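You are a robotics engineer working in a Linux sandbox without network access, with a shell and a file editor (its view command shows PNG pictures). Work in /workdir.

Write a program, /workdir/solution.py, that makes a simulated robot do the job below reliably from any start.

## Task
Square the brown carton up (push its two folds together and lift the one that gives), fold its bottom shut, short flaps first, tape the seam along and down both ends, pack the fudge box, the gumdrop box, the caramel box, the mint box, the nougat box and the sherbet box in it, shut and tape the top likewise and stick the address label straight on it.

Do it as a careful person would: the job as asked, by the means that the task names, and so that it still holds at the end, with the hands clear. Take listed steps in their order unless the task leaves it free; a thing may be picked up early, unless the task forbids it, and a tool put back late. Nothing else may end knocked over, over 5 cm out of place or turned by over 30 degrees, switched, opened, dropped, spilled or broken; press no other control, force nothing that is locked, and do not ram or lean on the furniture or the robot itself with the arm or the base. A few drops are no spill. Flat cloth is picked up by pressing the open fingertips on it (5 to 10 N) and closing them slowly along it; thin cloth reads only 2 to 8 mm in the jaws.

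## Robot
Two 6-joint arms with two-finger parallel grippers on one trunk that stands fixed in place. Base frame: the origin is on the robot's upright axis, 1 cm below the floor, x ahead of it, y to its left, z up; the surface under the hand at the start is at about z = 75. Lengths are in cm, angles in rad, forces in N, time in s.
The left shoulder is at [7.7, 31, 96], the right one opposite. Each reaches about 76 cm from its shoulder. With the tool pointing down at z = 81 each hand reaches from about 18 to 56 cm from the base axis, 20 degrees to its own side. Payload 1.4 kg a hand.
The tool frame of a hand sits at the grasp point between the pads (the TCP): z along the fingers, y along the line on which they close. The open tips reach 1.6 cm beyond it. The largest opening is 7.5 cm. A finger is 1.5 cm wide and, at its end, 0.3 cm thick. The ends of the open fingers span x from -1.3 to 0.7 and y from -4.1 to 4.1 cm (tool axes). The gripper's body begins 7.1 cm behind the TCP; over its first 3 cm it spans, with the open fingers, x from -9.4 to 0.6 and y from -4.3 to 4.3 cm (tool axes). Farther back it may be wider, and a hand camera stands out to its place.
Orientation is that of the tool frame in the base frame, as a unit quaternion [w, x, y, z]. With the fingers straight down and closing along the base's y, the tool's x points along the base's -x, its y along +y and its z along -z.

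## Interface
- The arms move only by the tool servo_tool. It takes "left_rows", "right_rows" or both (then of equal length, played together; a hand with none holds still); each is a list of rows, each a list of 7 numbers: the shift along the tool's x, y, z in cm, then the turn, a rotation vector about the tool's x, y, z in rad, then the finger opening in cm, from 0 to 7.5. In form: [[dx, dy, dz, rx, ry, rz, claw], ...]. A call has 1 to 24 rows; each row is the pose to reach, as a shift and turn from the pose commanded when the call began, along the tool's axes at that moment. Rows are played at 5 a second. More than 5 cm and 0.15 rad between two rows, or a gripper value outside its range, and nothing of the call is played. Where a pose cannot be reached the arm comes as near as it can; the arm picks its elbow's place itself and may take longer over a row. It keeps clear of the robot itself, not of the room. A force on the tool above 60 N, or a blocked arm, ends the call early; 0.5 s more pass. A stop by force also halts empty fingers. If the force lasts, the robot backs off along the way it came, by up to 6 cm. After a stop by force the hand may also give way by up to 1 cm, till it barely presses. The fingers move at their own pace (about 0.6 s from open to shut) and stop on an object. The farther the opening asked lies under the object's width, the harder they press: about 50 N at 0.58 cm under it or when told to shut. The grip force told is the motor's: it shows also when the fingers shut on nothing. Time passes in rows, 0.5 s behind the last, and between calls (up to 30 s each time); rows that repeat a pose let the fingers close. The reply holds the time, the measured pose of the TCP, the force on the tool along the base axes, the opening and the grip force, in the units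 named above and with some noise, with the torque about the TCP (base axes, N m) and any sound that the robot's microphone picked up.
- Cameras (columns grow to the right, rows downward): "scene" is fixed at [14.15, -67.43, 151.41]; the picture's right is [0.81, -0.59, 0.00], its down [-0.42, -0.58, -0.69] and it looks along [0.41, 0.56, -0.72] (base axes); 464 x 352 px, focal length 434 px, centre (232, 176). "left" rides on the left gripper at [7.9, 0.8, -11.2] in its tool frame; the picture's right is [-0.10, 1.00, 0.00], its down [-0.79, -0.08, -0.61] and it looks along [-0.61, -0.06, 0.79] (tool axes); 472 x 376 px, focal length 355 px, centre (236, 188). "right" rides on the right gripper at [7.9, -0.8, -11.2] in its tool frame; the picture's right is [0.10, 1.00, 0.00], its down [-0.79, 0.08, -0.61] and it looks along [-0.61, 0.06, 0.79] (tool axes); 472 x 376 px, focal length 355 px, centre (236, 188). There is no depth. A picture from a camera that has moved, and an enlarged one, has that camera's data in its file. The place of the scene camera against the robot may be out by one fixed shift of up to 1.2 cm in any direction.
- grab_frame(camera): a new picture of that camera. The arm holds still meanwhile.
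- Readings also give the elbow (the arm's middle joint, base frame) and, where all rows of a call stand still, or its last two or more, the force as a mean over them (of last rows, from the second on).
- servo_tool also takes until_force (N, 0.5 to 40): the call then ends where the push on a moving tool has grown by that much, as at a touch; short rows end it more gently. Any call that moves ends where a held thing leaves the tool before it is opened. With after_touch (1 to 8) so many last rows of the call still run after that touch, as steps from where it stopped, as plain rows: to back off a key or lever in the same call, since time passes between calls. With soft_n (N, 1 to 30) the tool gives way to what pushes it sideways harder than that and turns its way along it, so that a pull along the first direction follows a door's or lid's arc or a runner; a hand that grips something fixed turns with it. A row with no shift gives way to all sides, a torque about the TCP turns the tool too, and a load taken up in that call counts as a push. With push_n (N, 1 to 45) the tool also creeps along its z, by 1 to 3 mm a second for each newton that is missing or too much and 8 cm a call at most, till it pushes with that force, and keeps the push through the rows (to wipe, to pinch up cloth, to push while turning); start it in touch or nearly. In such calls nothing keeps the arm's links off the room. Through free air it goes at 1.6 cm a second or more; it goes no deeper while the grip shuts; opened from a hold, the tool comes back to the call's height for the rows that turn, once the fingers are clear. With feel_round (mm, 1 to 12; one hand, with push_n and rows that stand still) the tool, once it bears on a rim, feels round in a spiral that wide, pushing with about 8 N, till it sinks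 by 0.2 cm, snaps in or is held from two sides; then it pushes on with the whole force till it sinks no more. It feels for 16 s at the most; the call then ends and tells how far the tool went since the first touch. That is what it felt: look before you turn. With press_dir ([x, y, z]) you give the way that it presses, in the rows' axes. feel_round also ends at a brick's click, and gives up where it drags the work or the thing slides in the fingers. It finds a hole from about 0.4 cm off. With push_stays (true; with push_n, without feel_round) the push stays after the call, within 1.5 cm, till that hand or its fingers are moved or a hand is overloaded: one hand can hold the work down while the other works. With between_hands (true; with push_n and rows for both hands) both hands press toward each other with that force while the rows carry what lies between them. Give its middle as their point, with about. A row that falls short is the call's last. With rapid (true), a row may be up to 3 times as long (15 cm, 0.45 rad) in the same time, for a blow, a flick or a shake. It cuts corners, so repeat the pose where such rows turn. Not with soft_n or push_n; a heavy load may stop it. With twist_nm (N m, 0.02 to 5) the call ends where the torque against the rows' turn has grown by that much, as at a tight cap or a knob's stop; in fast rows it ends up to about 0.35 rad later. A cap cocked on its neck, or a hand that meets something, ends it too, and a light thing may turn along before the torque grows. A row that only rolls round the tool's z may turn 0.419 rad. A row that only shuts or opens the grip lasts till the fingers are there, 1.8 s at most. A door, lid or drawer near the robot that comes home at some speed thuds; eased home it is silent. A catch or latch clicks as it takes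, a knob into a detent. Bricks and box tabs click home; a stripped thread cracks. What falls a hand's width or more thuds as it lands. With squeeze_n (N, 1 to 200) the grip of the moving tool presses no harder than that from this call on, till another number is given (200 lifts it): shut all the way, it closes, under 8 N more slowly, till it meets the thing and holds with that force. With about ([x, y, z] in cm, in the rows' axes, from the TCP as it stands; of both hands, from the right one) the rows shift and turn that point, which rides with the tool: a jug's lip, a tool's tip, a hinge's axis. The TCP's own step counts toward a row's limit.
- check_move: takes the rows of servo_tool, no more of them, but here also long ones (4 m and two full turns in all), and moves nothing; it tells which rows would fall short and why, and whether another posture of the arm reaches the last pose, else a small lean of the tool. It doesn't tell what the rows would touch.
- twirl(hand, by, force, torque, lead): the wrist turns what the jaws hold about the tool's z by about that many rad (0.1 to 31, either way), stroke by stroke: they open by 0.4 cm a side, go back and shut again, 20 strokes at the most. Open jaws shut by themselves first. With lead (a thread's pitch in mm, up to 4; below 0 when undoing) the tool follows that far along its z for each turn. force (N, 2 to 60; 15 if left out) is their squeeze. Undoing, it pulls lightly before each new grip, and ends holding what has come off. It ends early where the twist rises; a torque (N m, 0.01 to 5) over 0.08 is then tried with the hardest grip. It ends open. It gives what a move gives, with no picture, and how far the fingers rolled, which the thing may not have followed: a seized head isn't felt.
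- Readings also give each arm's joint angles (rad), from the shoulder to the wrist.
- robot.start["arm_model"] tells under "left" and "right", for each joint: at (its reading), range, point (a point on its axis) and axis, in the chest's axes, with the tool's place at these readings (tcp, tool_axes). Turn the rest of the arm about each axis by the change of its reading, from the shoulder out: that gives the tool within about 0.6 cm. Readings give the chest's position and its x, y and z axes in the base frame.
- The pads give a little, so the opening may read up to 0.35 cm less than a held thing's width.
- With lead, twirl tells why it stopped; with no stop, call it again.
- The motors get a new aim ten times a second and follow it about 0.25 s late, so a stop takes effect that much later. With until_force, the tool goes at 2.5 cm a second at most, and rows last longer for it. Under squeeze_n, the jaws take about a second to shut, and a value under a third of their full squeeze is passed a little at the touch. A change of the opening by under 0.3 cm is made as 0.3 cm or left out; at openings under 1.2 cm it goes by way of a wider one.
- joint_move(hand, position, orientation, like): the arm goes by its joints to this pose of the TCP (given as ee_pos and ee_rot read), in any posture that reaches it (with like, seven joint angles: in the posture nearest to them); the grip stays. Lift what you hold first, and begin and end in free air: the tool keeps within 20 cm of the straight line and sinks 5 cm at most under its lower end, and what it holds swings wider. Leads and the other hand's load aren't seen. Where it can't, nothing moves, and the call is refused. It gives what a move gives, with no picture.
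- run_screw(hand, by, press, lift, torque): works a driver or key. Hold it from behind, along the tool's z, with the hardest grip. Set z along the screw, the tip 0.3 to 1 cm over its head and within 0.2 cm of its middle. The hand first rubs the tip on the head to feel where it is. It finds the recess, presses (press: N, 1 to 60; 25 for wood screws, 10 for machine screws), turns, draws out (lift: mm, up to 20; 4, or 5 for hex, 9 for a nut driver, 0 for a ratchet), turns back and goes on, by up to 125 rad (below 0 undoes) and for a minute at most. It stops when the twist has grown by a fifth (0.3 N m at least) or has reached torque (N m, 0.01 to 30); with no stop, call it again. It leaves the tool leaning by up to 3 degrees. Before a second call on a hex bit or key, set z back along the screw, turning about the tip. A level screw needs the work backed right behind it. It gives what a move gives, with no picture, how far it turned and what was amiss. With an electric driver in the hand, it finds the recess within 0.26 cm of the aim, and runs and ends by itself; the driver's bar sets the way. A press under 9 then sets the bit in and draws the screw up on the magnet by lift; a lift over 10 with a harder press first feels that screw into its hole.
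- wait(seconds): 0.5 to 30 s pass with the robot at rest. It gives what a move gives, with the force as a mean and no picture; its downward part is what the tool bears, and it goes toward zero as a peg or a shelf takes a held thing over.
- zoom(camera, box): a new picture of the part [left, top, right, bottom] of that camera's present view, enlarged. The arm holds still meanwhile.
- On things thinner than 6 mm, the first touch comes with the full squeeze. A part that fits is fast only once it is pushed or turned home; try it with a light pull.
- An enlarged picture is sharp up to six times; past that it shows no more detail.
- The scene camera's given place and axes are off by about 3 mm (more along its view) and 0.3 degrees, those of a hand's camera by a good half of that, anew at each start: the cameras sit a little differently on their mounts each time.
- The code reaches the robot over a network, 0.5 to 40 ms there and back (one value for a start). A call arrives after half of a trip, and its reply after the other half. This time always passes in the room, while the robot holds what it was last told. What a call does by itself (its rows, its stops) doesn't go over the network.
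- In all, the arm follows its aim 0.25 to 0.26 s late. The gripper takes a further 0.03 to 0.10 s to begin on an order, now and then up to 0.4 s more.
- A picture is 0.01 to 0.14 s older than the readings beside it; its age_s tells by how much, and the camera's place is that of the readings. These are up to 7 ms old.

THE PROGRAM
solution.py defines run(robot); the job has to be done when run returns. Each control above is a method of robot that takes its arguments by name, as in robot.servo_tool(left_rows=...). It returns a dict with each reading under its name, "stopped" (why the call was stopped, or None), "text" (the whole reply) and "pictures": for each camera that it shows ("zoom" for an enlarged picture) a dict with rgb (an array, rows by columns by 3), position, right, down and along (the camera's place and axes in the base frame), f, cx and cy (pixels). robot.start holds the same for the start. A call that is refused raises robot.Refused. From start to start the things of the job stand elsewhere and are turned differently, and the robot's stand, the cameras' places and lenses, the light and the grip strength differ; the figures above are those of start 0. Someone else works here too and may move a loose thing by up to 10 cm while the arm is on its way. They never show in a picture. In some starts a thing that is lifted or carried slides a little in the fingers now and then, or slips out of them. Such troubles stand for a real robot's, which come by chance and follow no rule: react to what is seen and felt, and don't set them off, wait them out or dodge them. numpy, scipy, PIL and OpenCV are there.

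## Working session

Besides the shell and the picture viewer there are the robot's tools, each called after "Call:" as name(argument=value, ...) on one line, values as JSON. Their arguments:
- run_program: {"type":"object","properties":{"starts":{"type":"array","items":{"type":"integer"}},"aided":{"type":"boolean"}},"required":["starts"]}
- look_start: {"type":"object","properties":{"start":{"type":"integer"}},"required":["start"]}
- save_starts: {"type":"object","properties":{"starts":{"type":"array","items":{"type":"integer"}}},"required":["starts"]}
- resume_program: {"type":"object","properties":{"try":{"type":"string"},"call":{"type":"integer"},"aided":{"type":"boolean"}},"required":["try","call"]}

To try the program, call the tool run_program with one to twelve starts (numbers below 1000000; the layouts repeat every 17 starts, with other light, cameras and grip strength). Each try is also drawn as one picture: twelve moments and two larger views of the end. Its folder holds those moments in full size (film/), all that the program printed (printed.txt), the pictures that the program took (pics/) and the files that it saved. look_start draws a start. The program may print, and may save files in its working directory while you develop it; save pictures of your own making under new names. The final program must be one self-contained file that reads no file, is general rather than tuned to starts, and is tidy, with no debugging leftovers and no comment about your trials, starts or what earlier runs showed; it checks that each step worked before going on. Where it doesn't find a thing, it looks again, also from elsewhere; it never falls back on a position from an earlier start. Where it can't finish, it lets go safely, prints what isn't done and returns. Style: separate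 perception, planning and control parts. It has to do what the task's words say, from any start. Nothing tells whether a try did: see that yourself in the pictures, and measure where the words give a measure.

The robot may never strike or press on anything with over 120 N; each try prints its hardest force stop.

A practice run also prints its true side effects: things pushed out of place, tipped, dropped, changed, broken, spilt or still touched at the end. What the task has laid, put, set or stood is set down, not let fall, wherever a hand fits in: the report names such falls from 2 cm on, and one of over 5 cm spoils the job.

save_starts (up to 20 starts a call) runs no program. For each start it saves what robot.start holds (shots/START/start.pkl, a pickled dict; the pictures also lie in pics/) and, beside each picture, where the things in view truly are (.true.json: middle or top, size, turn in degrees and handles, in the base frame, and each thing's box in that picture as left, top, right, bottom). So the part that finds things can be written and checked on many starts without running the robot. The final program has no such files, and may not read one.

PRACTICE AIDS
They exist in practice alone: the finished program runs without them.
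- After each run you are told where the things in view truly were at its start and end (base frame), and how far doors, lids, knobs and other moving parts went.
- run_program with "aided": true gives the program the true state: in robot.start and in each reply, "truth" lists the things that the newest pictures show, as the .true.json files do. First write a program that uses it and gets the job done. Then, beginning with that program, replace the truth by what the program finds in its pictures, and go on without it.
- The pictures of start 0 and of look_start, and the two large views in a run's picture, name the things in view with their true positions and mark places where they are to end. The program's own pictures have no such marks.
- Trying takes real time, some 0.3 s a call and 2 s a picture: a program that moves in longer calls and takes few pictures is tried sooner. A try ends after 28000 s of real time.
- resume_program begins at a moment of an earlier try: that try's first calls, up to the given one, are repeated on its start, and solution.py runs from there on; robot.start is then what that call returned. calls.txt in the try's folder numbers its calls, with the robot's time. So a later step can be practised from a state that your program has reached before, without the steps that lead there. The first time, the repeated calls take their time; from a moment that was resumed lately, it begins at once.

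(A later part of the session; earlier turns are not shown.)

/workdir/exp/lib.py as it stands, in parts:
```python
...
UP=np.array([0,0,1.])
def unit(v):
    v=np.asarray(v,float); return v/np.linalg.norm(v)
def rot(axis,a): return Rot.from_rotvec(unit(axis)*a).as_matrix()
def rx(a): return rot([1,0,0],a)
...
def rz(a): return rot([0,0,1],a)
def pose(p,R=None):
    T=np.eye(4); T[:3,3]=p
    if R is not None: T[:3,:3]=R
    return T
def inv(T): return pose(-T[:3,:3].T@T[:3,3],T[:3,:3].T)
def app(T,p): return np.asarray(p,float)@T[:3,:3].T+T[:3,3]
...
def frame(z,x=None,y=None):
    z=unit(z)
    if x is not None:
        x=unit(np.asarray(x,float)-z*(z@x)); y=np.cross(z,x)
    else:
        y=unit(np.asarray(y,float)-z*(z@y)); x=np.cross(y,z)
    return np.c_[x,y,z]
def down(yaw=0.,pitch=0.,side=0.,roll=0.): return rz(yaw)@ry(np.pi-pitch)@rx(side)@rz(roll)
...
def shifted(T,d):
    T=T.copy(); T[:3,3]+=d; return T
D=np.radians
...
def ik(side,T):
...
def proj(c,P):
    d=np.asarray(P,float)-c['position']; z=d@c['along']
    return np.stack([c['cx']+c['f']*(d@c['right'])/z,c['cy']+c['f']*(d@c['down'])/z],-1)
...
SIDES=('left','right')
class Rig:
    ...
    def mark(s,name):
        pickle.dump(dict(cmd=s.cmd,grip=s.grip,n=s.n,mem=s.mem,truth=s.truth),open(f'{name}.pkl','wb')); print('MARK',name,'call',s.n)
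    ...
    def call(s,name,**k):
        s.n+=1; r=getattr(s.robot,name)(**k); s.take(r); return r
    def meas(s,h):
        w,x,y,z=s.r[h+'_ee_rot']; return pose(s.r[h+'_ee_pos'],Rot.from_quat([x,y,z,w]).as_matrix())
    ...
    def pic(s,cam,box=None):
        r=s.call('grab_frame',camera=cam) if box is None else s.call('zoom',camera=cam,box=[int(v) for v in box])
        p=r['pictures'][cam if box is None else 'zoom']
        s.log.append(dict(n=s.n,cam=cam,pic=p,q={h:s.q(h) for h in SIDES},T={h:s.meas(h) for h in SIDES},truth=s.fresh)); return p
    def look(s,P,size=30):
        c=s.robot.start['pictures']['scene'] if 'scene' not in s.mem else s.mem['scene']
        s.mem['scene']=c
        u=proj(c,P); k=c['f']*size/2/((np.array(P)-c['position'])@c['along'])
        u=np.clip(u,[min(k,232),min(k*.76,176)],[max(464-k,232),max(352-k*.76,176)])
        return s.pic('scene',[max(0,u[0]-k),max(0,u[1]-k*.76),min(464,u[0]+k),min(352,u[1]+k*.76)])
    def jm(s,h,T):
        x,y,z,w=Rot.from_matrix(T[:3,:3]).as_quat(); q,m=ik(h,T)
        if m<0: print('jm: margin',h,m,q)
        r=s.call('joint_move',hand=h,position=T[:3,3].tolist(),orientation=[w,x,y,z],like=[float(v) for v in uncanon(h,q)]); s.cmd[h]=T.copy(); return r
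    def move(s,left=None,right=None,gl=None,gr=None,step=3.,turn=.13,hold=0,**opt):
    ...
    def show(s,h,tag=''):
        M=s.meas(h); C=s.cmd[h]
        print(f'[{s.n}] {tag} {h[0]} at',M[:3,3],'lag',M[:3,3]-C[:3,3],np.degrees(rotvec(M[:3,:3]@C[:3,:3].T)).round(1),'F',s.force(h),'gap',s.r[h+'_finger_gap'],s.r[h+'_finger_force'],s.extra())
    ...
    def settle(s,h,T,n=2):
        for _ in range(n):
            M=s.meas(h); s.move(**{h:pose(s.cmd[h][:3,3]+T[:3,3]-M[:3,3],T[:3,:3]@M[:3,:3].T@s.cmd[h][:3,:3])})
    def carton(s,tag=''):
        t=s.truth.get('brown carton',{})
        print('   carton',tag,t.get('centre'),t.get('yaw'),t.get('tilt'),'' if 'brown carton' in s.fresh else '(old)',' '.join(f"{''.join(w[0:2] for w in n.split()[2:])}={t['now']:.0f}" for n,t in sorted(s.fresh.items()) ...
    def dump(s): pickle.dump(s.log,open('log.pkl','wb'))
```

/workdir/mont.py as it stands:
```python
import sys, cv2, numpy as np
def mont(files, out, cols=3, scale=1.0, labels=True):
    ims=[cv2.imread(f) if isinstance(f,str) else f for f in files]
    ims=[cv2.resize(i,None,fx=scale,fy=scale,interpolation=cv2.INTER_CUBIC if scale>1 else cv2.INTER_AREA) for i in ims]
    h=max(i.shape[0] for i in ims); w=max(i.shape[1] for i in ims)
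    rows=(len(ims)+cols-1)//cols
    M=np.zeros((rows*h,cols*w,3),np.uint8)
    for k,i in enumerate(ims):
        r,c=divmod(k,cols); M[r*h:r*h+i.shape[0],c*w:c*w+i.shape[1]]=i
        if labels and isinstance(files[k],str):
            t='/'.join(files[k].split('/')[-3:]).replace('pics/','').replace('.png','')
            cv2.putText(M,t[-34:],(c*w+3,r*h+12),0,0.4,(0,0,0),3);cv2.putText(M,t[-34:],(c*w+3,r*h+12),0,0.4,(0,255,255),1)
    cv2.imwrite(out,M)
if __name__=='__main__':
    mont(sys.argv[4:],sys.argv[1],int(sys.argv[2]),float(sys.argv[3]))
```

View /workdir/tmp/a.png

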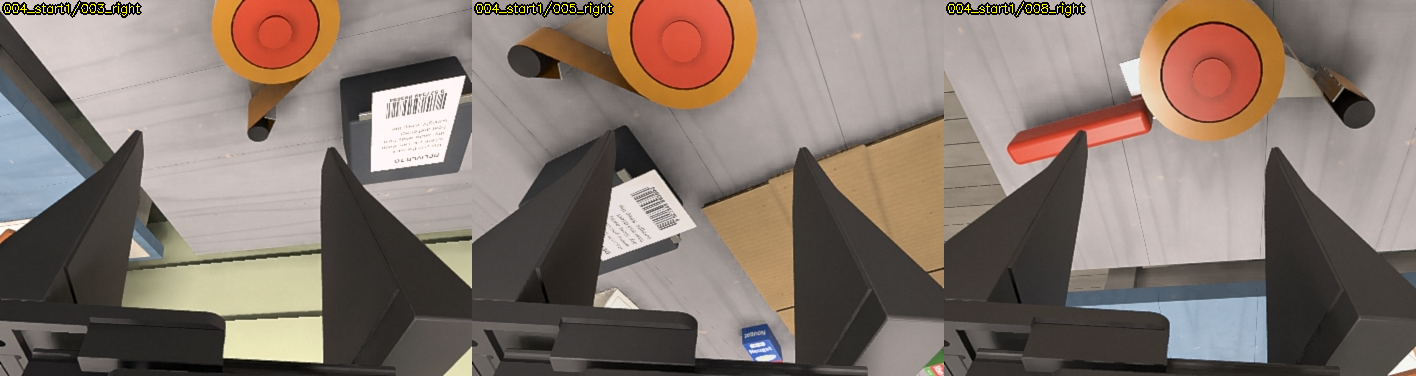

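Call:
run_program(starts=[1], aided=true)

```text
start 1: the program ran to its end; ended at 12 s after 15 calls; force stops 0; side effects: none; picture: runs/005_start1/film.png
truly, at the start (base frame, cm): brown carton middle [46.5, -4.1, 74.3], turned -95.0 degrees; fudge box middle [42.2, 34.6, 75.9], turned 44.0 degrees; brown carton inside top [42.1, -3.7, 83.0], turned -95.0 degrees; gumdrop box middle [64.3, 24.8, 75.6], turned 28.0 degrees; caramel box middle [53.7, 21.0, 75.8], turned -161.0 degrees; mint box middle [40.2, 19.8, 75.3], turned 95.0 degrees; nougat box middle [65.6, -2.1, 75.6], turned 171.0 degrees; sherbet box middle [74.4, 9.6, 75.7], turned -69.0 degrees; address label middle [61.4, -41.0, 81.7], turned -95.0 degrees; brown carton left bottom flap middle [37.8, 0.2, 75.0], turned to 0.0 degrees (shut 90.0, open 0.0); brown carton front bottom flap middle [37.2, -3.3, 74.3], turned to 0.0 degrees (shut 90.0, open 0.0); brown carton left wall middle [46.8, -0.6, 75.0], turned to 2.0 degrees (shut 90.0, open 0.0); red tape gun middle [44.2, -52.7, 77.0], turned 5.0 degrees; brown carton left top flap middle [55.8, -1.4, 75.0], turned to 0.0 degrees (shut 90.0, open 0.0); brown carton right bottom flap middle [35.8, -23.7, 74.6], turned to -0.0 degrees (shut 90.0, open 0.0); brown carton back bottom flap middle [35.7, -20.2, 75.3], turned to 0.0 degrees (shut 90.0, open 0.0)
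truly, at the end (base frame, cm): brown carton middle [46.5, -4.1, 74.3], turned -95.0 degrees; fudge box middle [42.2, 34.6, 75.9], turned 44.0 degrees; brown carton inside top [42.1, -3.7, 83.0], turned -95.0 degrees; gumdrop box middle [64.3, 24.8, 75.6], turned 28.0 degrees; caramel box middle [53.7, 21.0, 75.8], turned -161.0 degrees; mint box middle [40.2, 19.8, 75.3], turned 95.0 degrees; sherbet box middle [74.4, 9.6, 75.7], turned -69.0 degrees; address label middle [61.4, -41.0, 81.7], turned -95.0 degrees; label feeder middle [64.0, -41.2, 77.9], turned -95.0 degrees; brown carton back top flap middle [54.4, -21.8, 75.3], turned to 0.0 degrees (shut 90.0, open 0.0); brown carton back wall middle [45.0, -21.0, 75.3], turned to 178.0 degrees (shut 90.0, open 0.0); brown carton back bottom flap middle [35.7, -20.2, 75.3], turned to 0.0 degrees (shut 90.0, open 0.0); brown carton front top flap middle [55.8, -4.9, 74.3], turned to 0.0 degrees (shut 90.0, open 0.0); brown carton left top flap middle [55.8, -1.4, 75.0], turned to 0.0 degrees (shut 90.0, open 0.0); brown carton left wall middle [46.8, -0.6, 75.0], turned to 2.0 degrees (shut 90.0, open 0.0); brown carton front bottom flap middle [37.2, -3.3, 74.3], turned to 0.0 degrees (shut 90.0, open 0.0)
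truly, parts that move: brown carton left bottom flap turns from 90 (shut) to 0 (open) degrees: 0 at the start, 0 to 0 on the way, 0 at the end; brown carton front bottom flap turns from 90 (shut) to 0 (open) degrees: 0 at the start, 0 to 0 on the way, 0 at the end; brown carton left wall turns from 90 (shut) to 0 (open) degrees: 2 at the start, 2 to 2 on the way, 2 at the end; brown carton left top flap turns from 90 (shut) to 0 (open) degrees: 0 at the start, 0 to 0 on the way, 0 at the end; brown carton right bottom flap turns from 90 (shut) to 0 (open) degrees: -0 at the start, -0 to -0 on the way, -0 at the end; brown carton back bottom flap turns from 90 (shut) to 0 (open) degrees: 0 at the start, 0 to 0 on the way, 0 at the end; brown carton right wall turns from 90 (shut) to 0 (open) degrees: 2 at the start, 2 to 2 on the way, 2 at the end; brown carton back wall turns from 90 (shut) to 0 (open) degrees: 178 at the start, 178 to 178 on the way, 178 at the end
[48, -52, 77] 34 180 88 0.3222856058720396
[2]  r at [ 46.93 -52.44  97.37] lag [-0.35  0.15  0.1 ] [ 0.7 -0.3 -0.2] F [-4.8 -0.1 -1.2] gap 7.49 0.1 
[55, -50, 77] 24 180 80 0.5229792598395108
[4]  r at [ 52.69 -50.65  86.93] lag [-0.41 -0.07 -0.18] [ 0.5  0.7 -0. ] F [-6.1 -0.3 -0.2] gap 7.49 0.0 
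[55, -50, 77] 24 90 50 0.4573588713334833
[6]  r at [ 53.34 -41.38  82.46] lag [-1.88  1.59 -2.06] [2.1 5.5 1.9] F [-1.   1.3 -1. ] gap 7.49 0.1 
[55, -50, 77] 24 -90 50 -0.011872685283948137
[55, -50, 77] 24 135 40 -0.5452209708411111
[55, -50, 77] 24 -135 45 0.1703491627990421
[8]  r at [ 50.02 -54.75  82.9 ] lag [-0.01  0.9  -1.13] [2.1 1.3 0.7] F [ 3.3 -1.   0.5] gap 7.49 0.1 
[40, -54, 77] 25 90 60 0.7329152267257566
[10]  r at [ 39.95 -47.58  85.67] lag [-0.26  0.3  -0.83] [0.1 1.2 0.6] F [ 0.   1.4 -0.8] gap 7.49 0.1 
[40, -54, 77] 25 180 80 0.6844653750184329
[12]  r at [ 37.59 -54.49  88.18] lag [-0.15  0.02  0.12] [ 0.3 -0.9 -0.6] F [-1.7 -0.5 -0.4] gap 7.49 0.1 
[58, -41, 81] 22 150 40 1.0769137811100755
[14]  r at [ 52.68 -37.24  86.52] lag [0.17 0.07 0.49] [-0.9 -0.6  0.4] F [-0.3  0.2  1.9] gap 7.49 0.1 
{'name': 'red tape gun', 'centre': [43.6, -60.9, 77.0], 'size': [30.7, 12.5, 5.8], 'yaw': -4.0, 'tilt': 0, 'foot_top_z': [74.1, 79.9], 'handles': [[34.2, -61.9, 77.0]]} {'name': 'label feeder', 'centre': [64.0, -41.2, 77.9], 'size': [12.0, 11.8, 7.5], 'yaw': -95.0, 'tilt': 0, 'foot_top_z': [74.1, 81.6]}
```

```bash
cd /workdir; python3 mont.py tmp/a.png 3 1.2 $(ls runs/005_start1/pics/*_right.png | tail -n +2)
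```

```text
(no output)
```

View /workdir/tmp/a.png

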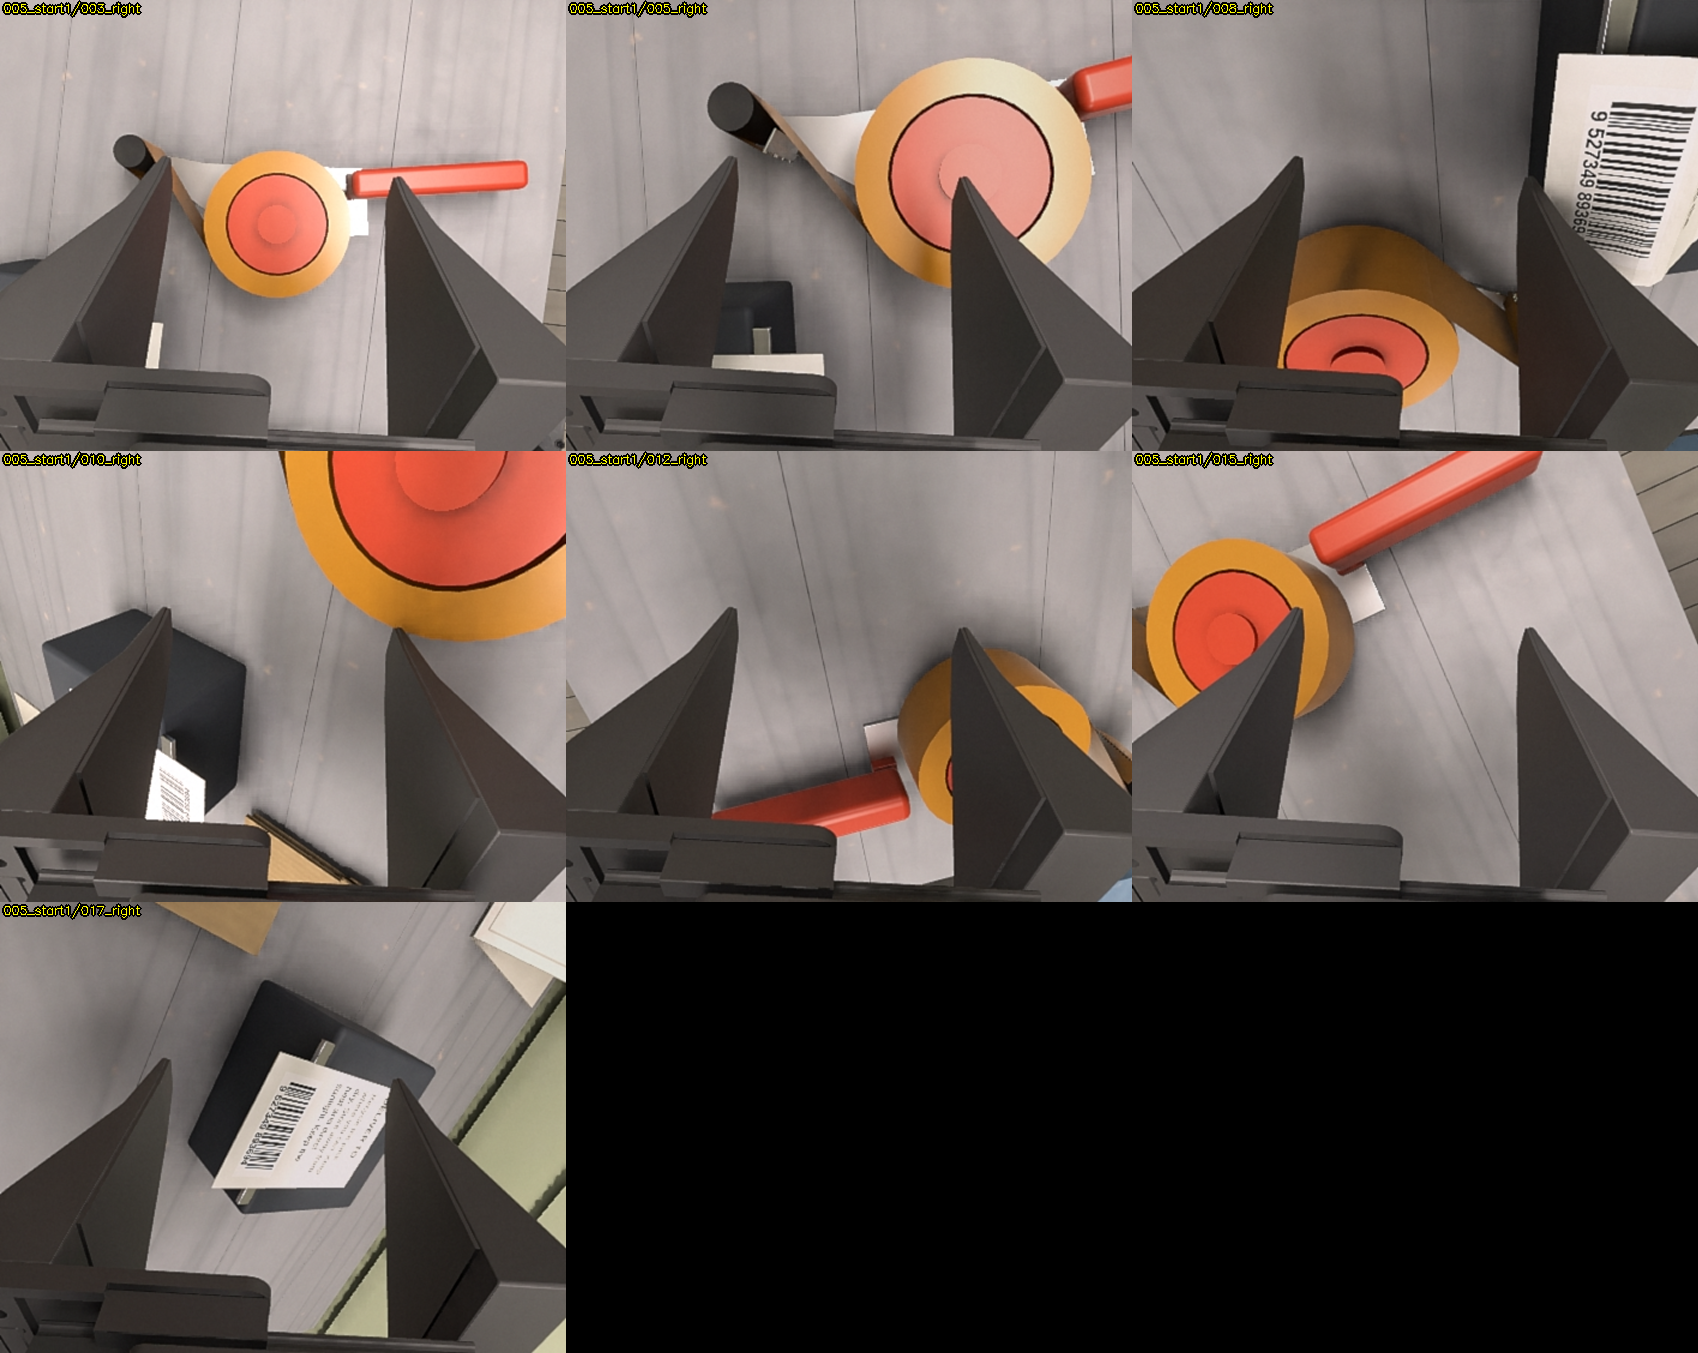

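```bash
cd /workdir; cat > dv.py <<'E'
exec(open('/workdir/exp/lib.py').read())
from mont import mont
def ortho(c,z,x0,x1,y0,y1,ppc=20,grid=True):
    xs=np.arange(x0,x1,1/ppc); ys=np.arange(y1,y0,-1/ppc)
    X,Y=np.meshgrid(xs,ys); u=proj(c,np.stack([X,Y,np.full_like(X,z)],-1)).astype(np.float32)-.5
    im=cv2.remap(c['rgb'][...,::-1].copy(),u[...,0],u[...,1],cv2.INTER_CUBIC)
    if grid:
        for x in range(int(np.ceil(x0)),int(x1)):
            for y in range(int(np.ceil(y0)),int(y1)):
                cv2.circle(im,(int((x-x0)*ppc),int((y1-y)*ppc)),2 if x%5==0 and y%5==0 else 1,(255,0,0),-1)
            if x%5==0: cv2.putText(im,str(x),(int((x-x0)*ppc)-8,12),0,.45,(0,0,0),1)
        for y in range(int(np.ceil(y0)),int(y1)):
            if y%5==0: cv2.putText(im,str(y),(0,int((y1-y)*ppc)+4),0,.45,(0,0,0),1)
    return im
def load(run):
    import glob
    return pickle.load(open(glob.glob(f'/workdir/runs/{run}*/log.pkl')[0],'rb'))
E
python3 - <<'E'
from dv import *
L=load('005')
a=ortho(L[0]['pic'],79.6,25,63,-62,-44,32)
b=ortho(L[1]['pic'],79.6,25,63,-62,-44,32)
mont([a,b],'tmp/a.png',1)
E
```

```text
(no output)
```

View /workdir/tmp/a.png

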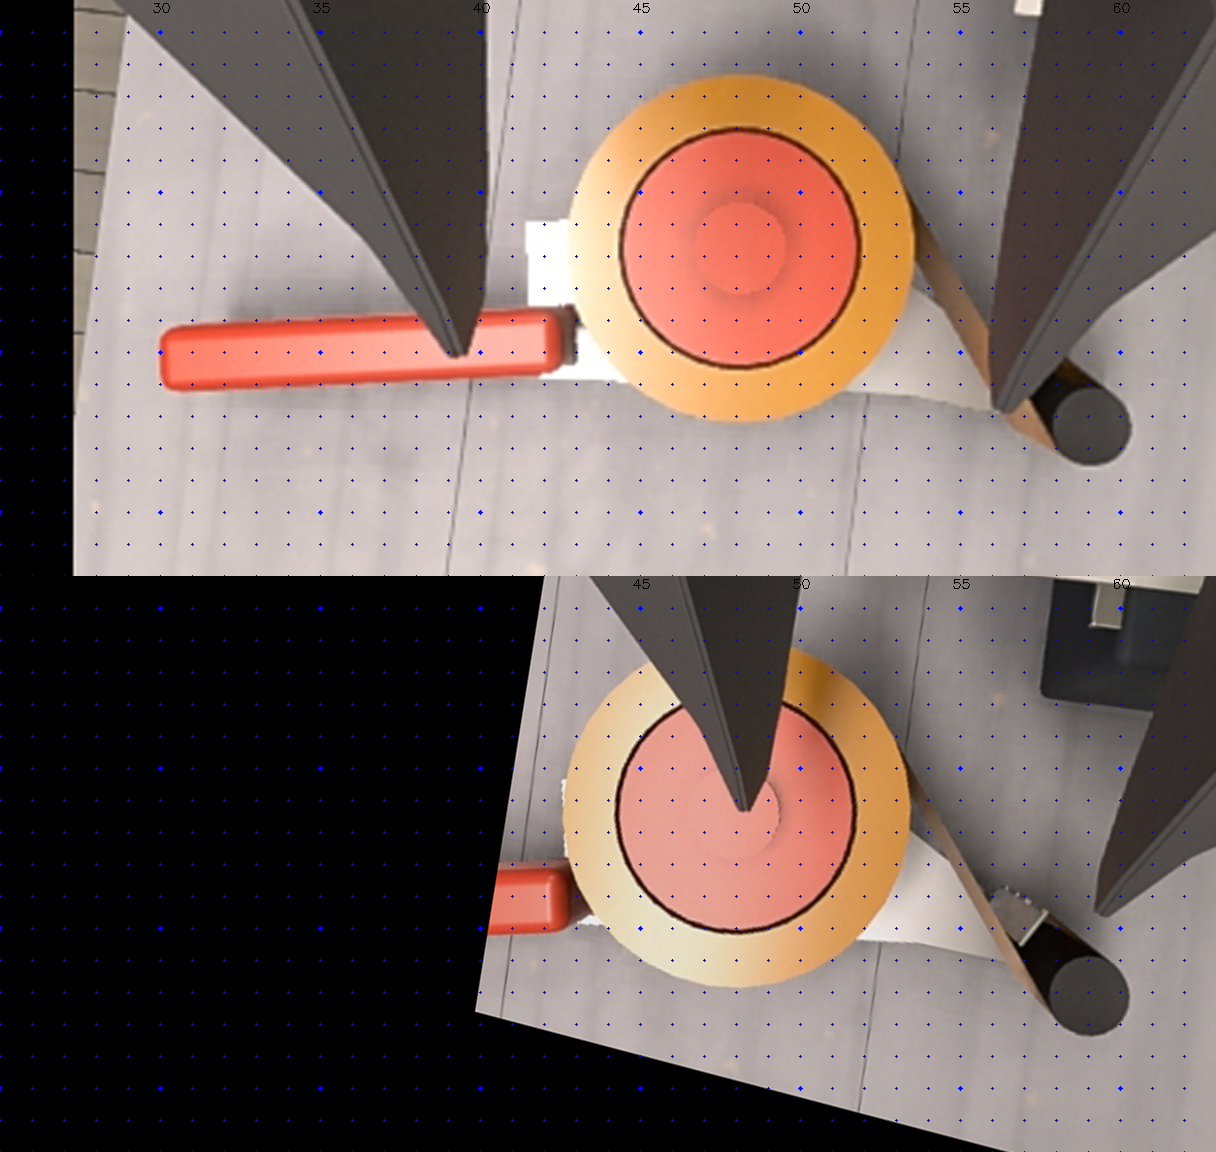

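```bash
cd /workdir; cat >> exp/lib.py <<'E'
def camtool(h):
    s=1 if h=='right' else -1
    A=unit([-.61,.06*s,.79]); Rr=unit([.1*s,1,0]); return pose([7.9,-.8*s,-11.2],np.c_[Rr,np.cross(A,Rr),A])
HAND=np.array([[0,-4,1.6],[0,4,1.6],[-9.4,-5,-7.1],[-9.4,5,-7.1],[.6,5,-7.1],[.6,-5,-7.1],[9.5,0,-10]])
def eye(h,target,dist,az,el,floor=83):
    al=-np.array([np.cos(el)*np.cos(az),np.cos(el)*np.sin(az),np.sin(el)]); C=camtool(h)
    best=(-9,None)
    for r in np.arange(0,360,10):
        T=pose(np.array(target)-al*dist,frame(al,x=[1,0,.01])@rz(D(r)))@inv(C)@pose([0,0,0])
        T=pose(np.array(target)-al*dist,frame(al,x=[1,0,.01])@rz(D(r))@rx(D(-12)))@inv(C)
        m=ik(h,T)[1]
        if app(T,HAND)[:,2].min()>floor and m>best[0]: best=(m,T)
    return best
def zoomat(g,h,P,half=70):
    C=g.meas(h)@camtool(h); p=app(inv(C),P); u=np.array([236,188])+354.6*p[:2]/p[2]
    u=np.clip(u,[half,half*.8],[472-half,376-half*.8])
    return g.pic(h,[u[0]-half,u[1]-half*.8,u[0]+half,u[1]+half*.8])
E
cat > exp/e1.py <<'E'
def run(robot):
    g=Rig(robot)
    g.jm('left',pose([30,40,98],down()))
    tg=[58,-56,78]
    for d,az,el in [(26,180,89),(26,180,70),(28,90,60),(28,-90,65),(28,135,50),(28,-135,50),(28,45,70),(28,-45,75),(30,100,45),(30,60,60)]:
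        b=eye('right',tg,d,D(az),D(el),85)
        print(tg,d,az,el,b[0])
        if b[0]>0.02:
            try:
                g.jm('right',pose([42,-45,100],down(D(-30),D(25))));g.jm('right',b[1]); g.show('right'); zoomat(g,'right',tg,80)
            except robot.Refused as e: print(e)
    g.dump()
E
./mk exp/e1.py
```

```text
(no output)
```

Call:
run_program(starts=[1])

```text
start 1: the program ran to its end; ended at 17 s after 19 calls; force stops 0; side effects: none; picture: runs/006_start1/film.png
truly, at the start (base frame, cm): brown carton middle [46.5, -4.1, 74.3], turned -95.0 degrees; fudge box middle [42.2, 34.6, 75.9], turned 44.0 degrees; brown carton inside top [42.1, -3.7, 83.0], turned -95.0 degrees; gumdrop box middle [64.3, 24.8, 75.6], turned 28.0 degrees; caramel box middle [53.7, 21.0, 75.8], turned -161.0 degrees; mint box middle [40.2, 19.8, 75.3], turned 95.0 degrees; nougat box middle [65.6, -2.1, 75.6], turned 171.0 degrees; sherbet box middle [74.4, 9.6, 75.7], turned -69.0 degrees; address label middle [61.4, -41.0, 81.7], turned -95.0 degrees; brown carton left bottom flap middle [37.8, 0.2, 75.0], turned to 0.0 degrees (shut 90.0, open 0.0); brown carton front bottom flap middle [37.2, -3.3, 74.3], turned to 0.0 degrees (shut 90.0, open 0.0); brown carton left wall middle [46.8, -0.6, 75.0], turned to 2.0 degrees (shut 90.0, open 0.0); red tape gun middle [44.2, -52.7, 77.0], turned 5.0 degrees; brown carton left top flap middle [55.8, -1.4, 75.0], turned to 0.0 degrees (shut 90.0, open 0.0); brown carton right bottom flap middle [35.8, -23.7, 74.6], turned to -0.0 degrees (shut 90.0, open 0.0); brown carton back bottom flap middle [35.7, -20.2, 75.3], turned to 0.0 degrees (shut 90.0, open 0.0)
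truly, at the end (base frame, cm): brown carton middle [46.5, -4.1, 74.3], turned -95.0 degrees; fudge box middle [42.2, 34.6, 75.9], turned 44.0 degrees; brown carton inside top [42.1, -3.7, 83.0], turned -95.0 degrees; gumdrop box middle [64.3, 24.8, 75.6], turned 28.0 degrees; caramel box middle [53.7, 21.0, 75.8], turned -161.0 degrees; mint box middle [40.2, 19.8, 75.3], turned 95.0 degrees; sherbet box middle [74.4, 9.6, 75.7], turned -69.0 degrees; address label middle [61.4, -41.0, 81.7], turned -95.0 degrees; label feeder middle [64.0, -41.2, 77.9], turned -95.0 degrees; red tape gun middle [44.2, -52.7, 77.0], turned 5.0 degrees; brown carton back top flap middle [54.4, -21.8, 75.3], turned to 0.0 degrees (shut 90.0, open 0.0); brown carton back wall middle [45.0, -21.0, 75.3], turned to 178.0 degrees (shut 90.0, open 0.0); brown carton back bottom flap middle [35.7, -20.2, 75.3], turned to 0.0 degrees (shut 90.0, open 0.0); brown carton front top flap middle [55.8, -4.9, 74.3], turned to 0.0 degrees (shut 90.0, open 0.0)
truly, parts that move: brown carton left bottom flap turns from 90 (shut) to 0 (open) degrees: 0 at the start, 0 to 0 on the way, 0 at the end; brown carton front bottom flap turns from 90 (shut) to 0 (open) degrees: 0 at the start, 0 to 0 on the way, 0 at the end; brown carton left wall turns from 90 (shut) to 0 (open) degrees: 2 at the start, 2 to 2 on the way, 2 at the end; brown carton left top flap turns from 90 (shut) to 0 (open) degrees: 0 at the start, 0 to 0 on the way, 0 at the end; brown carton right bottom flap turns from 90 (shut) to 0 (open) degrees: -0 at the start, -0 to -0 on the way, -0 at the end; brown carton back bottom flap turns from 90 (shut) to 0 (open) degrees: 0 at the start, 0 to 0 on the way, 0 at the end; brown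 carton right wall turns from 90 (shut) to 0 (open) degrees: 2 at the start, 2 to 2 on the way, 2 at the end; brown carton back wall turns from 90 (shut) to 0 (open) degrees: 178 at the start, 178 to 178 on the way, 178 at the end
[58, -56, 78] 26 180 89 0.12321569883368078
[3]  r at [ 57.2  -53.9   90.77] lag [-0.18 -0.14  0.32] [ 0.6 -0.8 -0.4] F [-6.5  1.4 -0.9] gap 7.49 0.1 
[58, -56, 78] 26 180 70 0.4998770837435049
[6]  r at [ 53.62 -53.77  90.03] lag [-0.48 -0.01  0.19] [ 0.5  0.1 -0.4] F [-4.7  1.  -0.2] gap 7.49 0.1 
[58, -56, 78] 28 90 60 0.3049117423865728
[9]  r at [ 57.43 -46.86  89.61] lag [-0.18 -0.03  0.21] [ 0.8 -0.4 -0.3] F [-6.8 -0.5  0.9] gap 7.49 0.0 
[58, -56, 78] 28 -90 65 -0.3463613985300505
[58, -56, 78] 28 135 50 0.883283732628898
[12]  r at [ 50.64 -51.08  89.84] lag [-0.43  0.36 -0.22] [0.2 0.9 0.6] F [-4.9  3.4 -0.5] gap 7.49 0.1 
[58, -56, 78] 28 -135 50 0.2577242972559626
[15]  r at [ 51.08 -60.27  90.49] lag [-0.33  0.34  0.26] [ 0.2  0.5 -0.4] F [-1.8  0.7  0.3] gap 7.49 0.1 
[58, -56, 78] 28 45 70 -0.15241498427702638
[58, -56, 78] 28 -45 75 -0.34785756298719717
[58, -56, 78] 30 100 45 0.534678976850882
[18]  r at [ 54.72 -46.04  91.18] lag [-0.48  0.09  0.11] [0.5 0.2 0.2] F [-4.9  1.6 -1.2] gap 7.49 0.1 
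[58, -56, 78] 30 60 60 -0.07540908375655633
```

```bash
cd /workdir; python3 mont.py tmp/a.png 4 0.9 $(ls runs/006_start1/pics/*_zoom.png)
```

```text
(no output)
```

View /workdir/tmp/a.png

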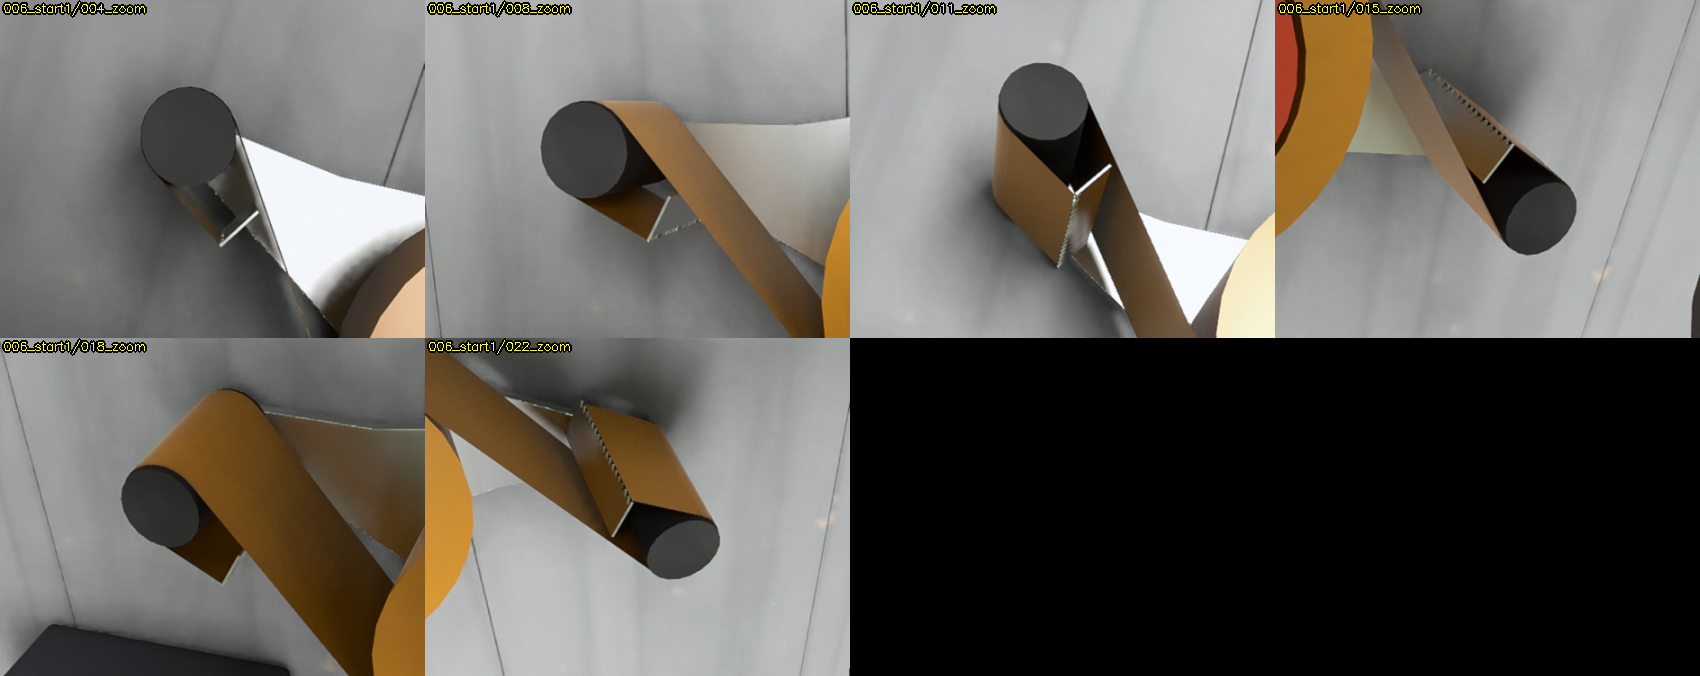

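```bash
cd /workdir; python3 - <<'E'
from dv import *
L=load('006')
ims=[ortho(L[i]['pic'],79.5,52,63,-61,-50,45) for i in (0,1,2)]
mont(ims,'tmp/a.png',3)
print([l['pic']['position'] for l in L])
E
```

```text
[array([ 57.13, -56.26, 104.22]), array([ 48.63, -56.  , 102.53]), array([ 57.73, -42.24, 102.45]), array([ 45.  , -43.04,  99.34]), array([ 44.98, -68.29,  99.71]), array([ 53.89, -35.18,  99.4 ])]
```

View /workdir/tmp/a.png

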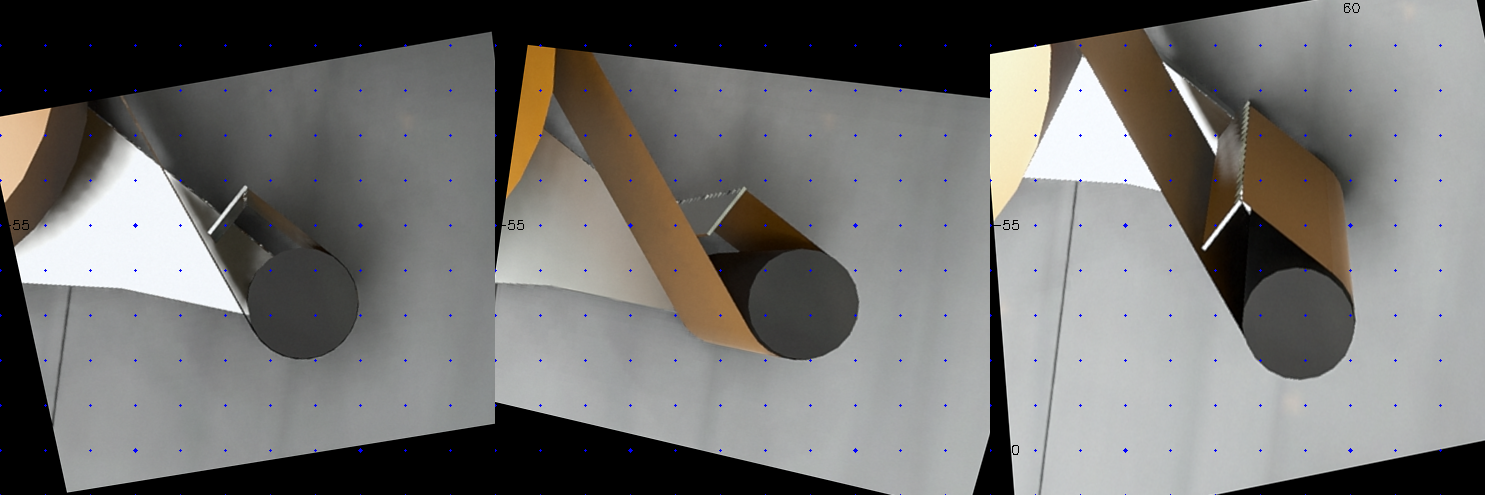

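```bash
cd /workdir
cat > exp/e2.py <<'E'
def run(robot):
    g=Rig(robot)
    t=g.truth['brown carton']; zt=t['foot_top_z'][0]; a=D(t['yaw']); ex=np.array([np.cos(a),np.sin(a),0]); ef=np.cross(UP,ex)
    c=np.array([*t['centre'][:2],zt]); A=c-12.2*ex; H=c+12*ex; yaw=a+np.pi/2
    print(ef,yaw)
    def tip(p,lean):  # lean>0: tip points toward +ex
        R=rot(ef,-lean)@down(yaw); return pose(p,R)@pose([0.3,0,-1.6])
    print(tip(A,.3))
    g.move(gl=0,gr=0)
    g.jm('left',tip(A-2*ex+6*UP,0)); g.jm('right',tip(H+19.5*ex+6*UP,D(-20)))
    g.settle('left',g.cmd['left']); g.settle('right',g.cmd['right'])
    for h in SIDES: g.pic(h)
    for z in (3,2,1,.5,0,-.5,-1):
        g.move(left=tip(A-2*ex+z*UP,0),right=tip(H+19.5*ex+z*UP,D(-20)),hold=2); g.show('left',z); g.show('right',z)
    g.look(c+8*ex,60)
    g.move(left=tip(A-.3*ex-0*UP,0),right=tip(H+16*ex-0*UP,D(-20)),step=.5); g.show('left'); g.show('right'); g.carton()
    g.mark('m1')
    for th in range(10,111,10):
        B=H+16*np.cos(D(th))*ex+(16*np.sin(D(th))-min(2,th/15))*UP
        g.move(left=tip(A-.3*ex,D(max(0,th-50)*.9)),right=tip(B,D(-20+th*.35)),step=1); g.show('left',th); g.show('right',th); g.carton()
        if th%30==0: g.look(c+8*ex+5*UP,60)
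    g.move(right=shifted(g.cmd['right'],12*ex+5*UP),step=1); g.carton('released')
    g.call('wait',seconds=5); g.carton('5s')
    g.look(c+8*ex+5*UP,60)
    g.dump()
E
./mk exp/e2.py
```

```text
(no output)
```

Call:
run_program(starts=[0], aided=true)

```text
start 0: the program crashed; ended at 1 s after 2 calls; force stops 0; side effects: none; picture: runs/007_start0/film.png
truly, at the start (base frame, cm): brown carton middle [47.1, -13.5, 75.1], turned -98.0 degrees; fudge box middle [38.7, 12.8, 76.7], turned -3.0 degrees; brown carton inside top [42.6, -12.9, 83.8], turned -98.0 degrees; gumdrop box middle [43.8, 29.8, 76.4], turned -14.0 degrees; caramel box middle [67.9, 15.6, 76.6], turned -75.0 degrees; mint box middle [53.1, 19.8, 76.1], turned 42.0 degrees; nougat box middle [74.0, -3.4, 76.4], turned -162.0 degrees; sherbet box middle [66.1, 30.1, 76.5], turned 49.0 degrees; address label middle [63.0, -40.9, 82.5], turned -94.0 degrees; brown carton left bottom flap middle [38.6, -8.8, 75.8], turned to 0.0 degrees (shut 90.0, open 0.0); brown carton front bottom flap middle [37.8, -12.2, 75.1], turned to 0.0 degrees (shut 90.0, open 0.0); brown carton left wall middle [47.5, -10.0, 75.8], turned to 2.0 degrees (shut 90.0, open 0.0); brown carton back bottom flap middle [35.5, -29.1, 76.1], turned to 0.0 degrees (shut 90.0, open 0.0); brown carton right bottom flap middle [35.4, -32.6, 75.4], turned to -0.0 degrees (shut 90.0, open 0.0); brown carton back wall middle [44.8, -30.3, 76.1], turned to 178.0 degrees (shut 90.0, open 0.0); brown carton left top flap middle [56.4, -11.2, 75.8], turned to 0.0 degrees (shut 90.0, open 0.0)
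truly, at the end (base frame, cm): brown carton middle [47.1, -13.5, 75.1], turned -98.0 degrees; fudge box middle [38.7, 12.8, 76.7], turned -3.0 degrees; brown carton inside top [42.6, -12.9, 83.8], turned -98.0 degrees; gumdrop box middle [43.8, 29.8, 76.4], turned -14.0 degrees; caramel box middle [67.9, 15.6, 76.6], turned -75.0 degrees; mint box middle [53.1, 19.8, 76.1], turned 42.0 degrees; nougat box middle [74.0, -3.4, 76.4], turned -162.0 degrees; sherbet box middle [66.1, 30.1, 76.5], turned 49.0 degrees; address label middle [63.0, -40.9, 82.5], turned -94.0 degrees; brown carton left bottom flap middle [38.6, -8.8, 75.8], turned to 0.0 degrees (shut 90.0, open 0.0); brown carton front bottom flap middle [37.8, -12.2, 75.1], turned to 0.0 degrees (shut 90.0, open 0.0); brown carton left wall middle [47.5, -10.0, 75.8], turned to 2.0 degrees (shut 90.0, open 0.0); brown carton back bottom flap middle [35.5, -29.1, 76.1], turned to 0.0 degrees (shut 90.0, open 0.0); brown carton right bottom flap middle [35.4, -32.6, 75.4], turned to -0.0 degrees (shut 90.0, open 0.0); brown carton back wall middle [44.8, -30.3, 76.1], turned to 178.0 degrees (shut 90.0, open 0.0); brown carton left top flap middle [56.4, -11.2, 75.8], turned to 0.0 degrees (shut 90.0, open 0.0)
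truly, parts that move: brown carton left bottom flap turns from 90 (shut) to 0 (open) degrees: 0 at the start, 0 to 0 on the way, 0 at the end; brown carton front bottom flap turns from 90 (shut) to 0 (open) degrees: 0 at the start, 0 to 0 on the way, 0 at the end; brown carton left wall turns from 90 (shut) to 0 (open) degrees: 2 at the start, 2 to 2 on the way, 2 at the end; brown carton back bottom flap turns from 90 (shut) to 0 (open) degrees: 0 at the start, 0 to 0 on the way, 0 at the end; brown carton right bottom flap turns from 90 (shut) to 0 (open) degrees: -0 at the start, -0 to -0 on the way, -0 at the end; brown carton back wall turns from 90 (shut) to 0 (open) degrees: 178 at the start, 178 to 178 on the way, 178 at the end; brown carton left top flap turns from 90 (shut) to 0 (open) degrees: 0 at the start, 0 to 0 on the way, 0 at the end
[ 0.99 -0.14  0.  ] -0.13962634015954634
[[-0.99  0.13 -0.04 48.57]
 [ 0.14  0.95 -0.29 -0.91]
 [-0.   -0.3  -0.96 76.53]
 [ 0.    0.    0.    1.  ]]
jm: margin left -0.32948098705205453 [-0.57  1.38  0.24  1.53 -0.   -0.43]
Traceback (most recent call last):
  File "solution.py", line 158, in run
    g.jm('left',tip(A-2*ex+6*UP,0)); g.jm('right',tip(H+19.5*ex+6*UP,D(-20)))
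    ~~~~^^^^^^^^^^^^^^^^^^^^^^^^^^^
  File "solution.py", line 91, in jm
    r=s.call('joint_move',hand=h,position=T[:3,3].tolist(),orientation=[w,x,y,z],like=[float(v) for v in uncanon(h,q)]); s.cmd[h]=T.copy(); return r
  File "solution.py", line 73, in call
    s.n+=1; r=getattr(s.robot,name)(**k); s.take(r); return r
              ~~~~~~~~~~~~~~~~~~~~~^^^^^
Refused: it found no way there; nothing moved
```

```bash
cd /workdir; cat > dry.py <<'E'
"""dry run of solution.py against a kinematic mock: python3 dry.py START"""
import sys,pickle,json,runpy,numpy as np,os
from scipy.spatial.transform import Rotation as Rot
os.makedirs('/workdir/tmp/dry',exist_ok=True); 
s=sys.argv[1]; st=pickle.load(open(f'/workdir/shots/{s}/start.pkl','rb'))
T={}
for c in ['scene','left','right']:
    for t in json.load(open(f'/workdir/shots/{s}/pics/000_{c}.true.json'))['things']: T[t['name']]=t
st['truth']=list(T.values())
class R:
    class Refused(Exception): pass
    start=st
    def __init__(s): s.r=dict(st)
    def __getattr__(s,n):
        def f(**k):
            r=s.r
            if n=='joint_move': r[k['hand']+'_ee_pos']=k['position']; r[k['hand']+'_ee_rot']=k['orientation']
            if n=='servo_tool':
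                for h in ('left','right'):
                    if h+'_rows' in k:
                        a=np.array(k[h+'_rows']); assert len(a)<=24
                        w,x,y,z=r[h+'_ee_rot']; Q=Rot.from_quat([x,y,z,w])
                        r[h+'_ee_pos']=(np.array(r[h+'_ee_pos'])+Q.apply(a[-1,:3])).tolist(); x,y,z,w=(Q*Rot.from_rotvec(a[-1,3:6])).as_quat(); r[h+'_ee_rot']=[w,x,y,z]
            r['pictures']={**st['pictures'],'zoom':st['pictures']['scene']}
            return dict(r)
        return f
m=runpy.run_path('/workdir/solution.py'); os.chdir('/workdir/tmp/dry'); m['run'](R())
E
cat > exp/e2.py <<'E'
def run(robot):
    g=Rig(robot)
    t=g.truth['brown carton']; zt=t['foot_top_z'][0]; a=D(t['yaw']); ex=np.array([np.cos(a),np.sin(a),0]); ef=np.cross(UP,ex)
    c=np.array([*t['centre'][:2],zt]); A=c-12.2*ex; H=c+12*ex; yaw=a+np.pi/2
    def tip(p,lean,pitch=D(10)):  # lean>0: tip points toward +ex
        R=rot(ef,-lean)@down(yaw,pitch); return pose(p,R)@pose([0.3,0,-1.6])
    g.move(gl=0,gr=0)
    g.jm('left',tip(A-2*ex+6*UP,0)); g.jm('right',tip(H+19.5*ex+6*UP,D(-20)))
    g.settle('left',g.cmd['left']); g.settle('right',g.cmd['right'])
    for h in SIDES: g.pic(h)
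    for z in (2,1,.5,0,-.5,-1):
        g.move(left=tip(A-2*ex+z*UP,0),right=tip(H+19.5*ex+z*UP,D(-20)),hold=2); g.show('left',z); g.show('right',z)
    g.look(c+8*ex,60)
    g.move(left=tip(A-.3*ex-0*UP,0),right=tip(H+16*ex-0*UP,D(-20)),step=.5); g.show('left'); g.show('right'); g.carton()
    g.mark('m1')
    for th in range(10,111,10):
        B=H+16*np.cos(D(th))*ex+(16*np.sin(D(th))-min(2,th/15))*UP
        g.move(left=tip(A-.3*ex,D(max(0,th-50)*.9)),right=tip(B,D(-20+th*.35)),step=1); g.show('right',th); g.carton()
        if th%30==0: g.look(c+8*ex+5*UP,60)
    g.move(right=shifted(g.cmd['right'],12*ex+5*UP),step=1); g.carton('released')
    g.call('wait',seconds=5); g.carton('5s')
    g.look(c+8*ex+5*UP,60)
    g.dump()
E
./mk exp/e2.py; python3 dry.py 13 | grep -i -E "margin|error"
```

```text
(no output)
```

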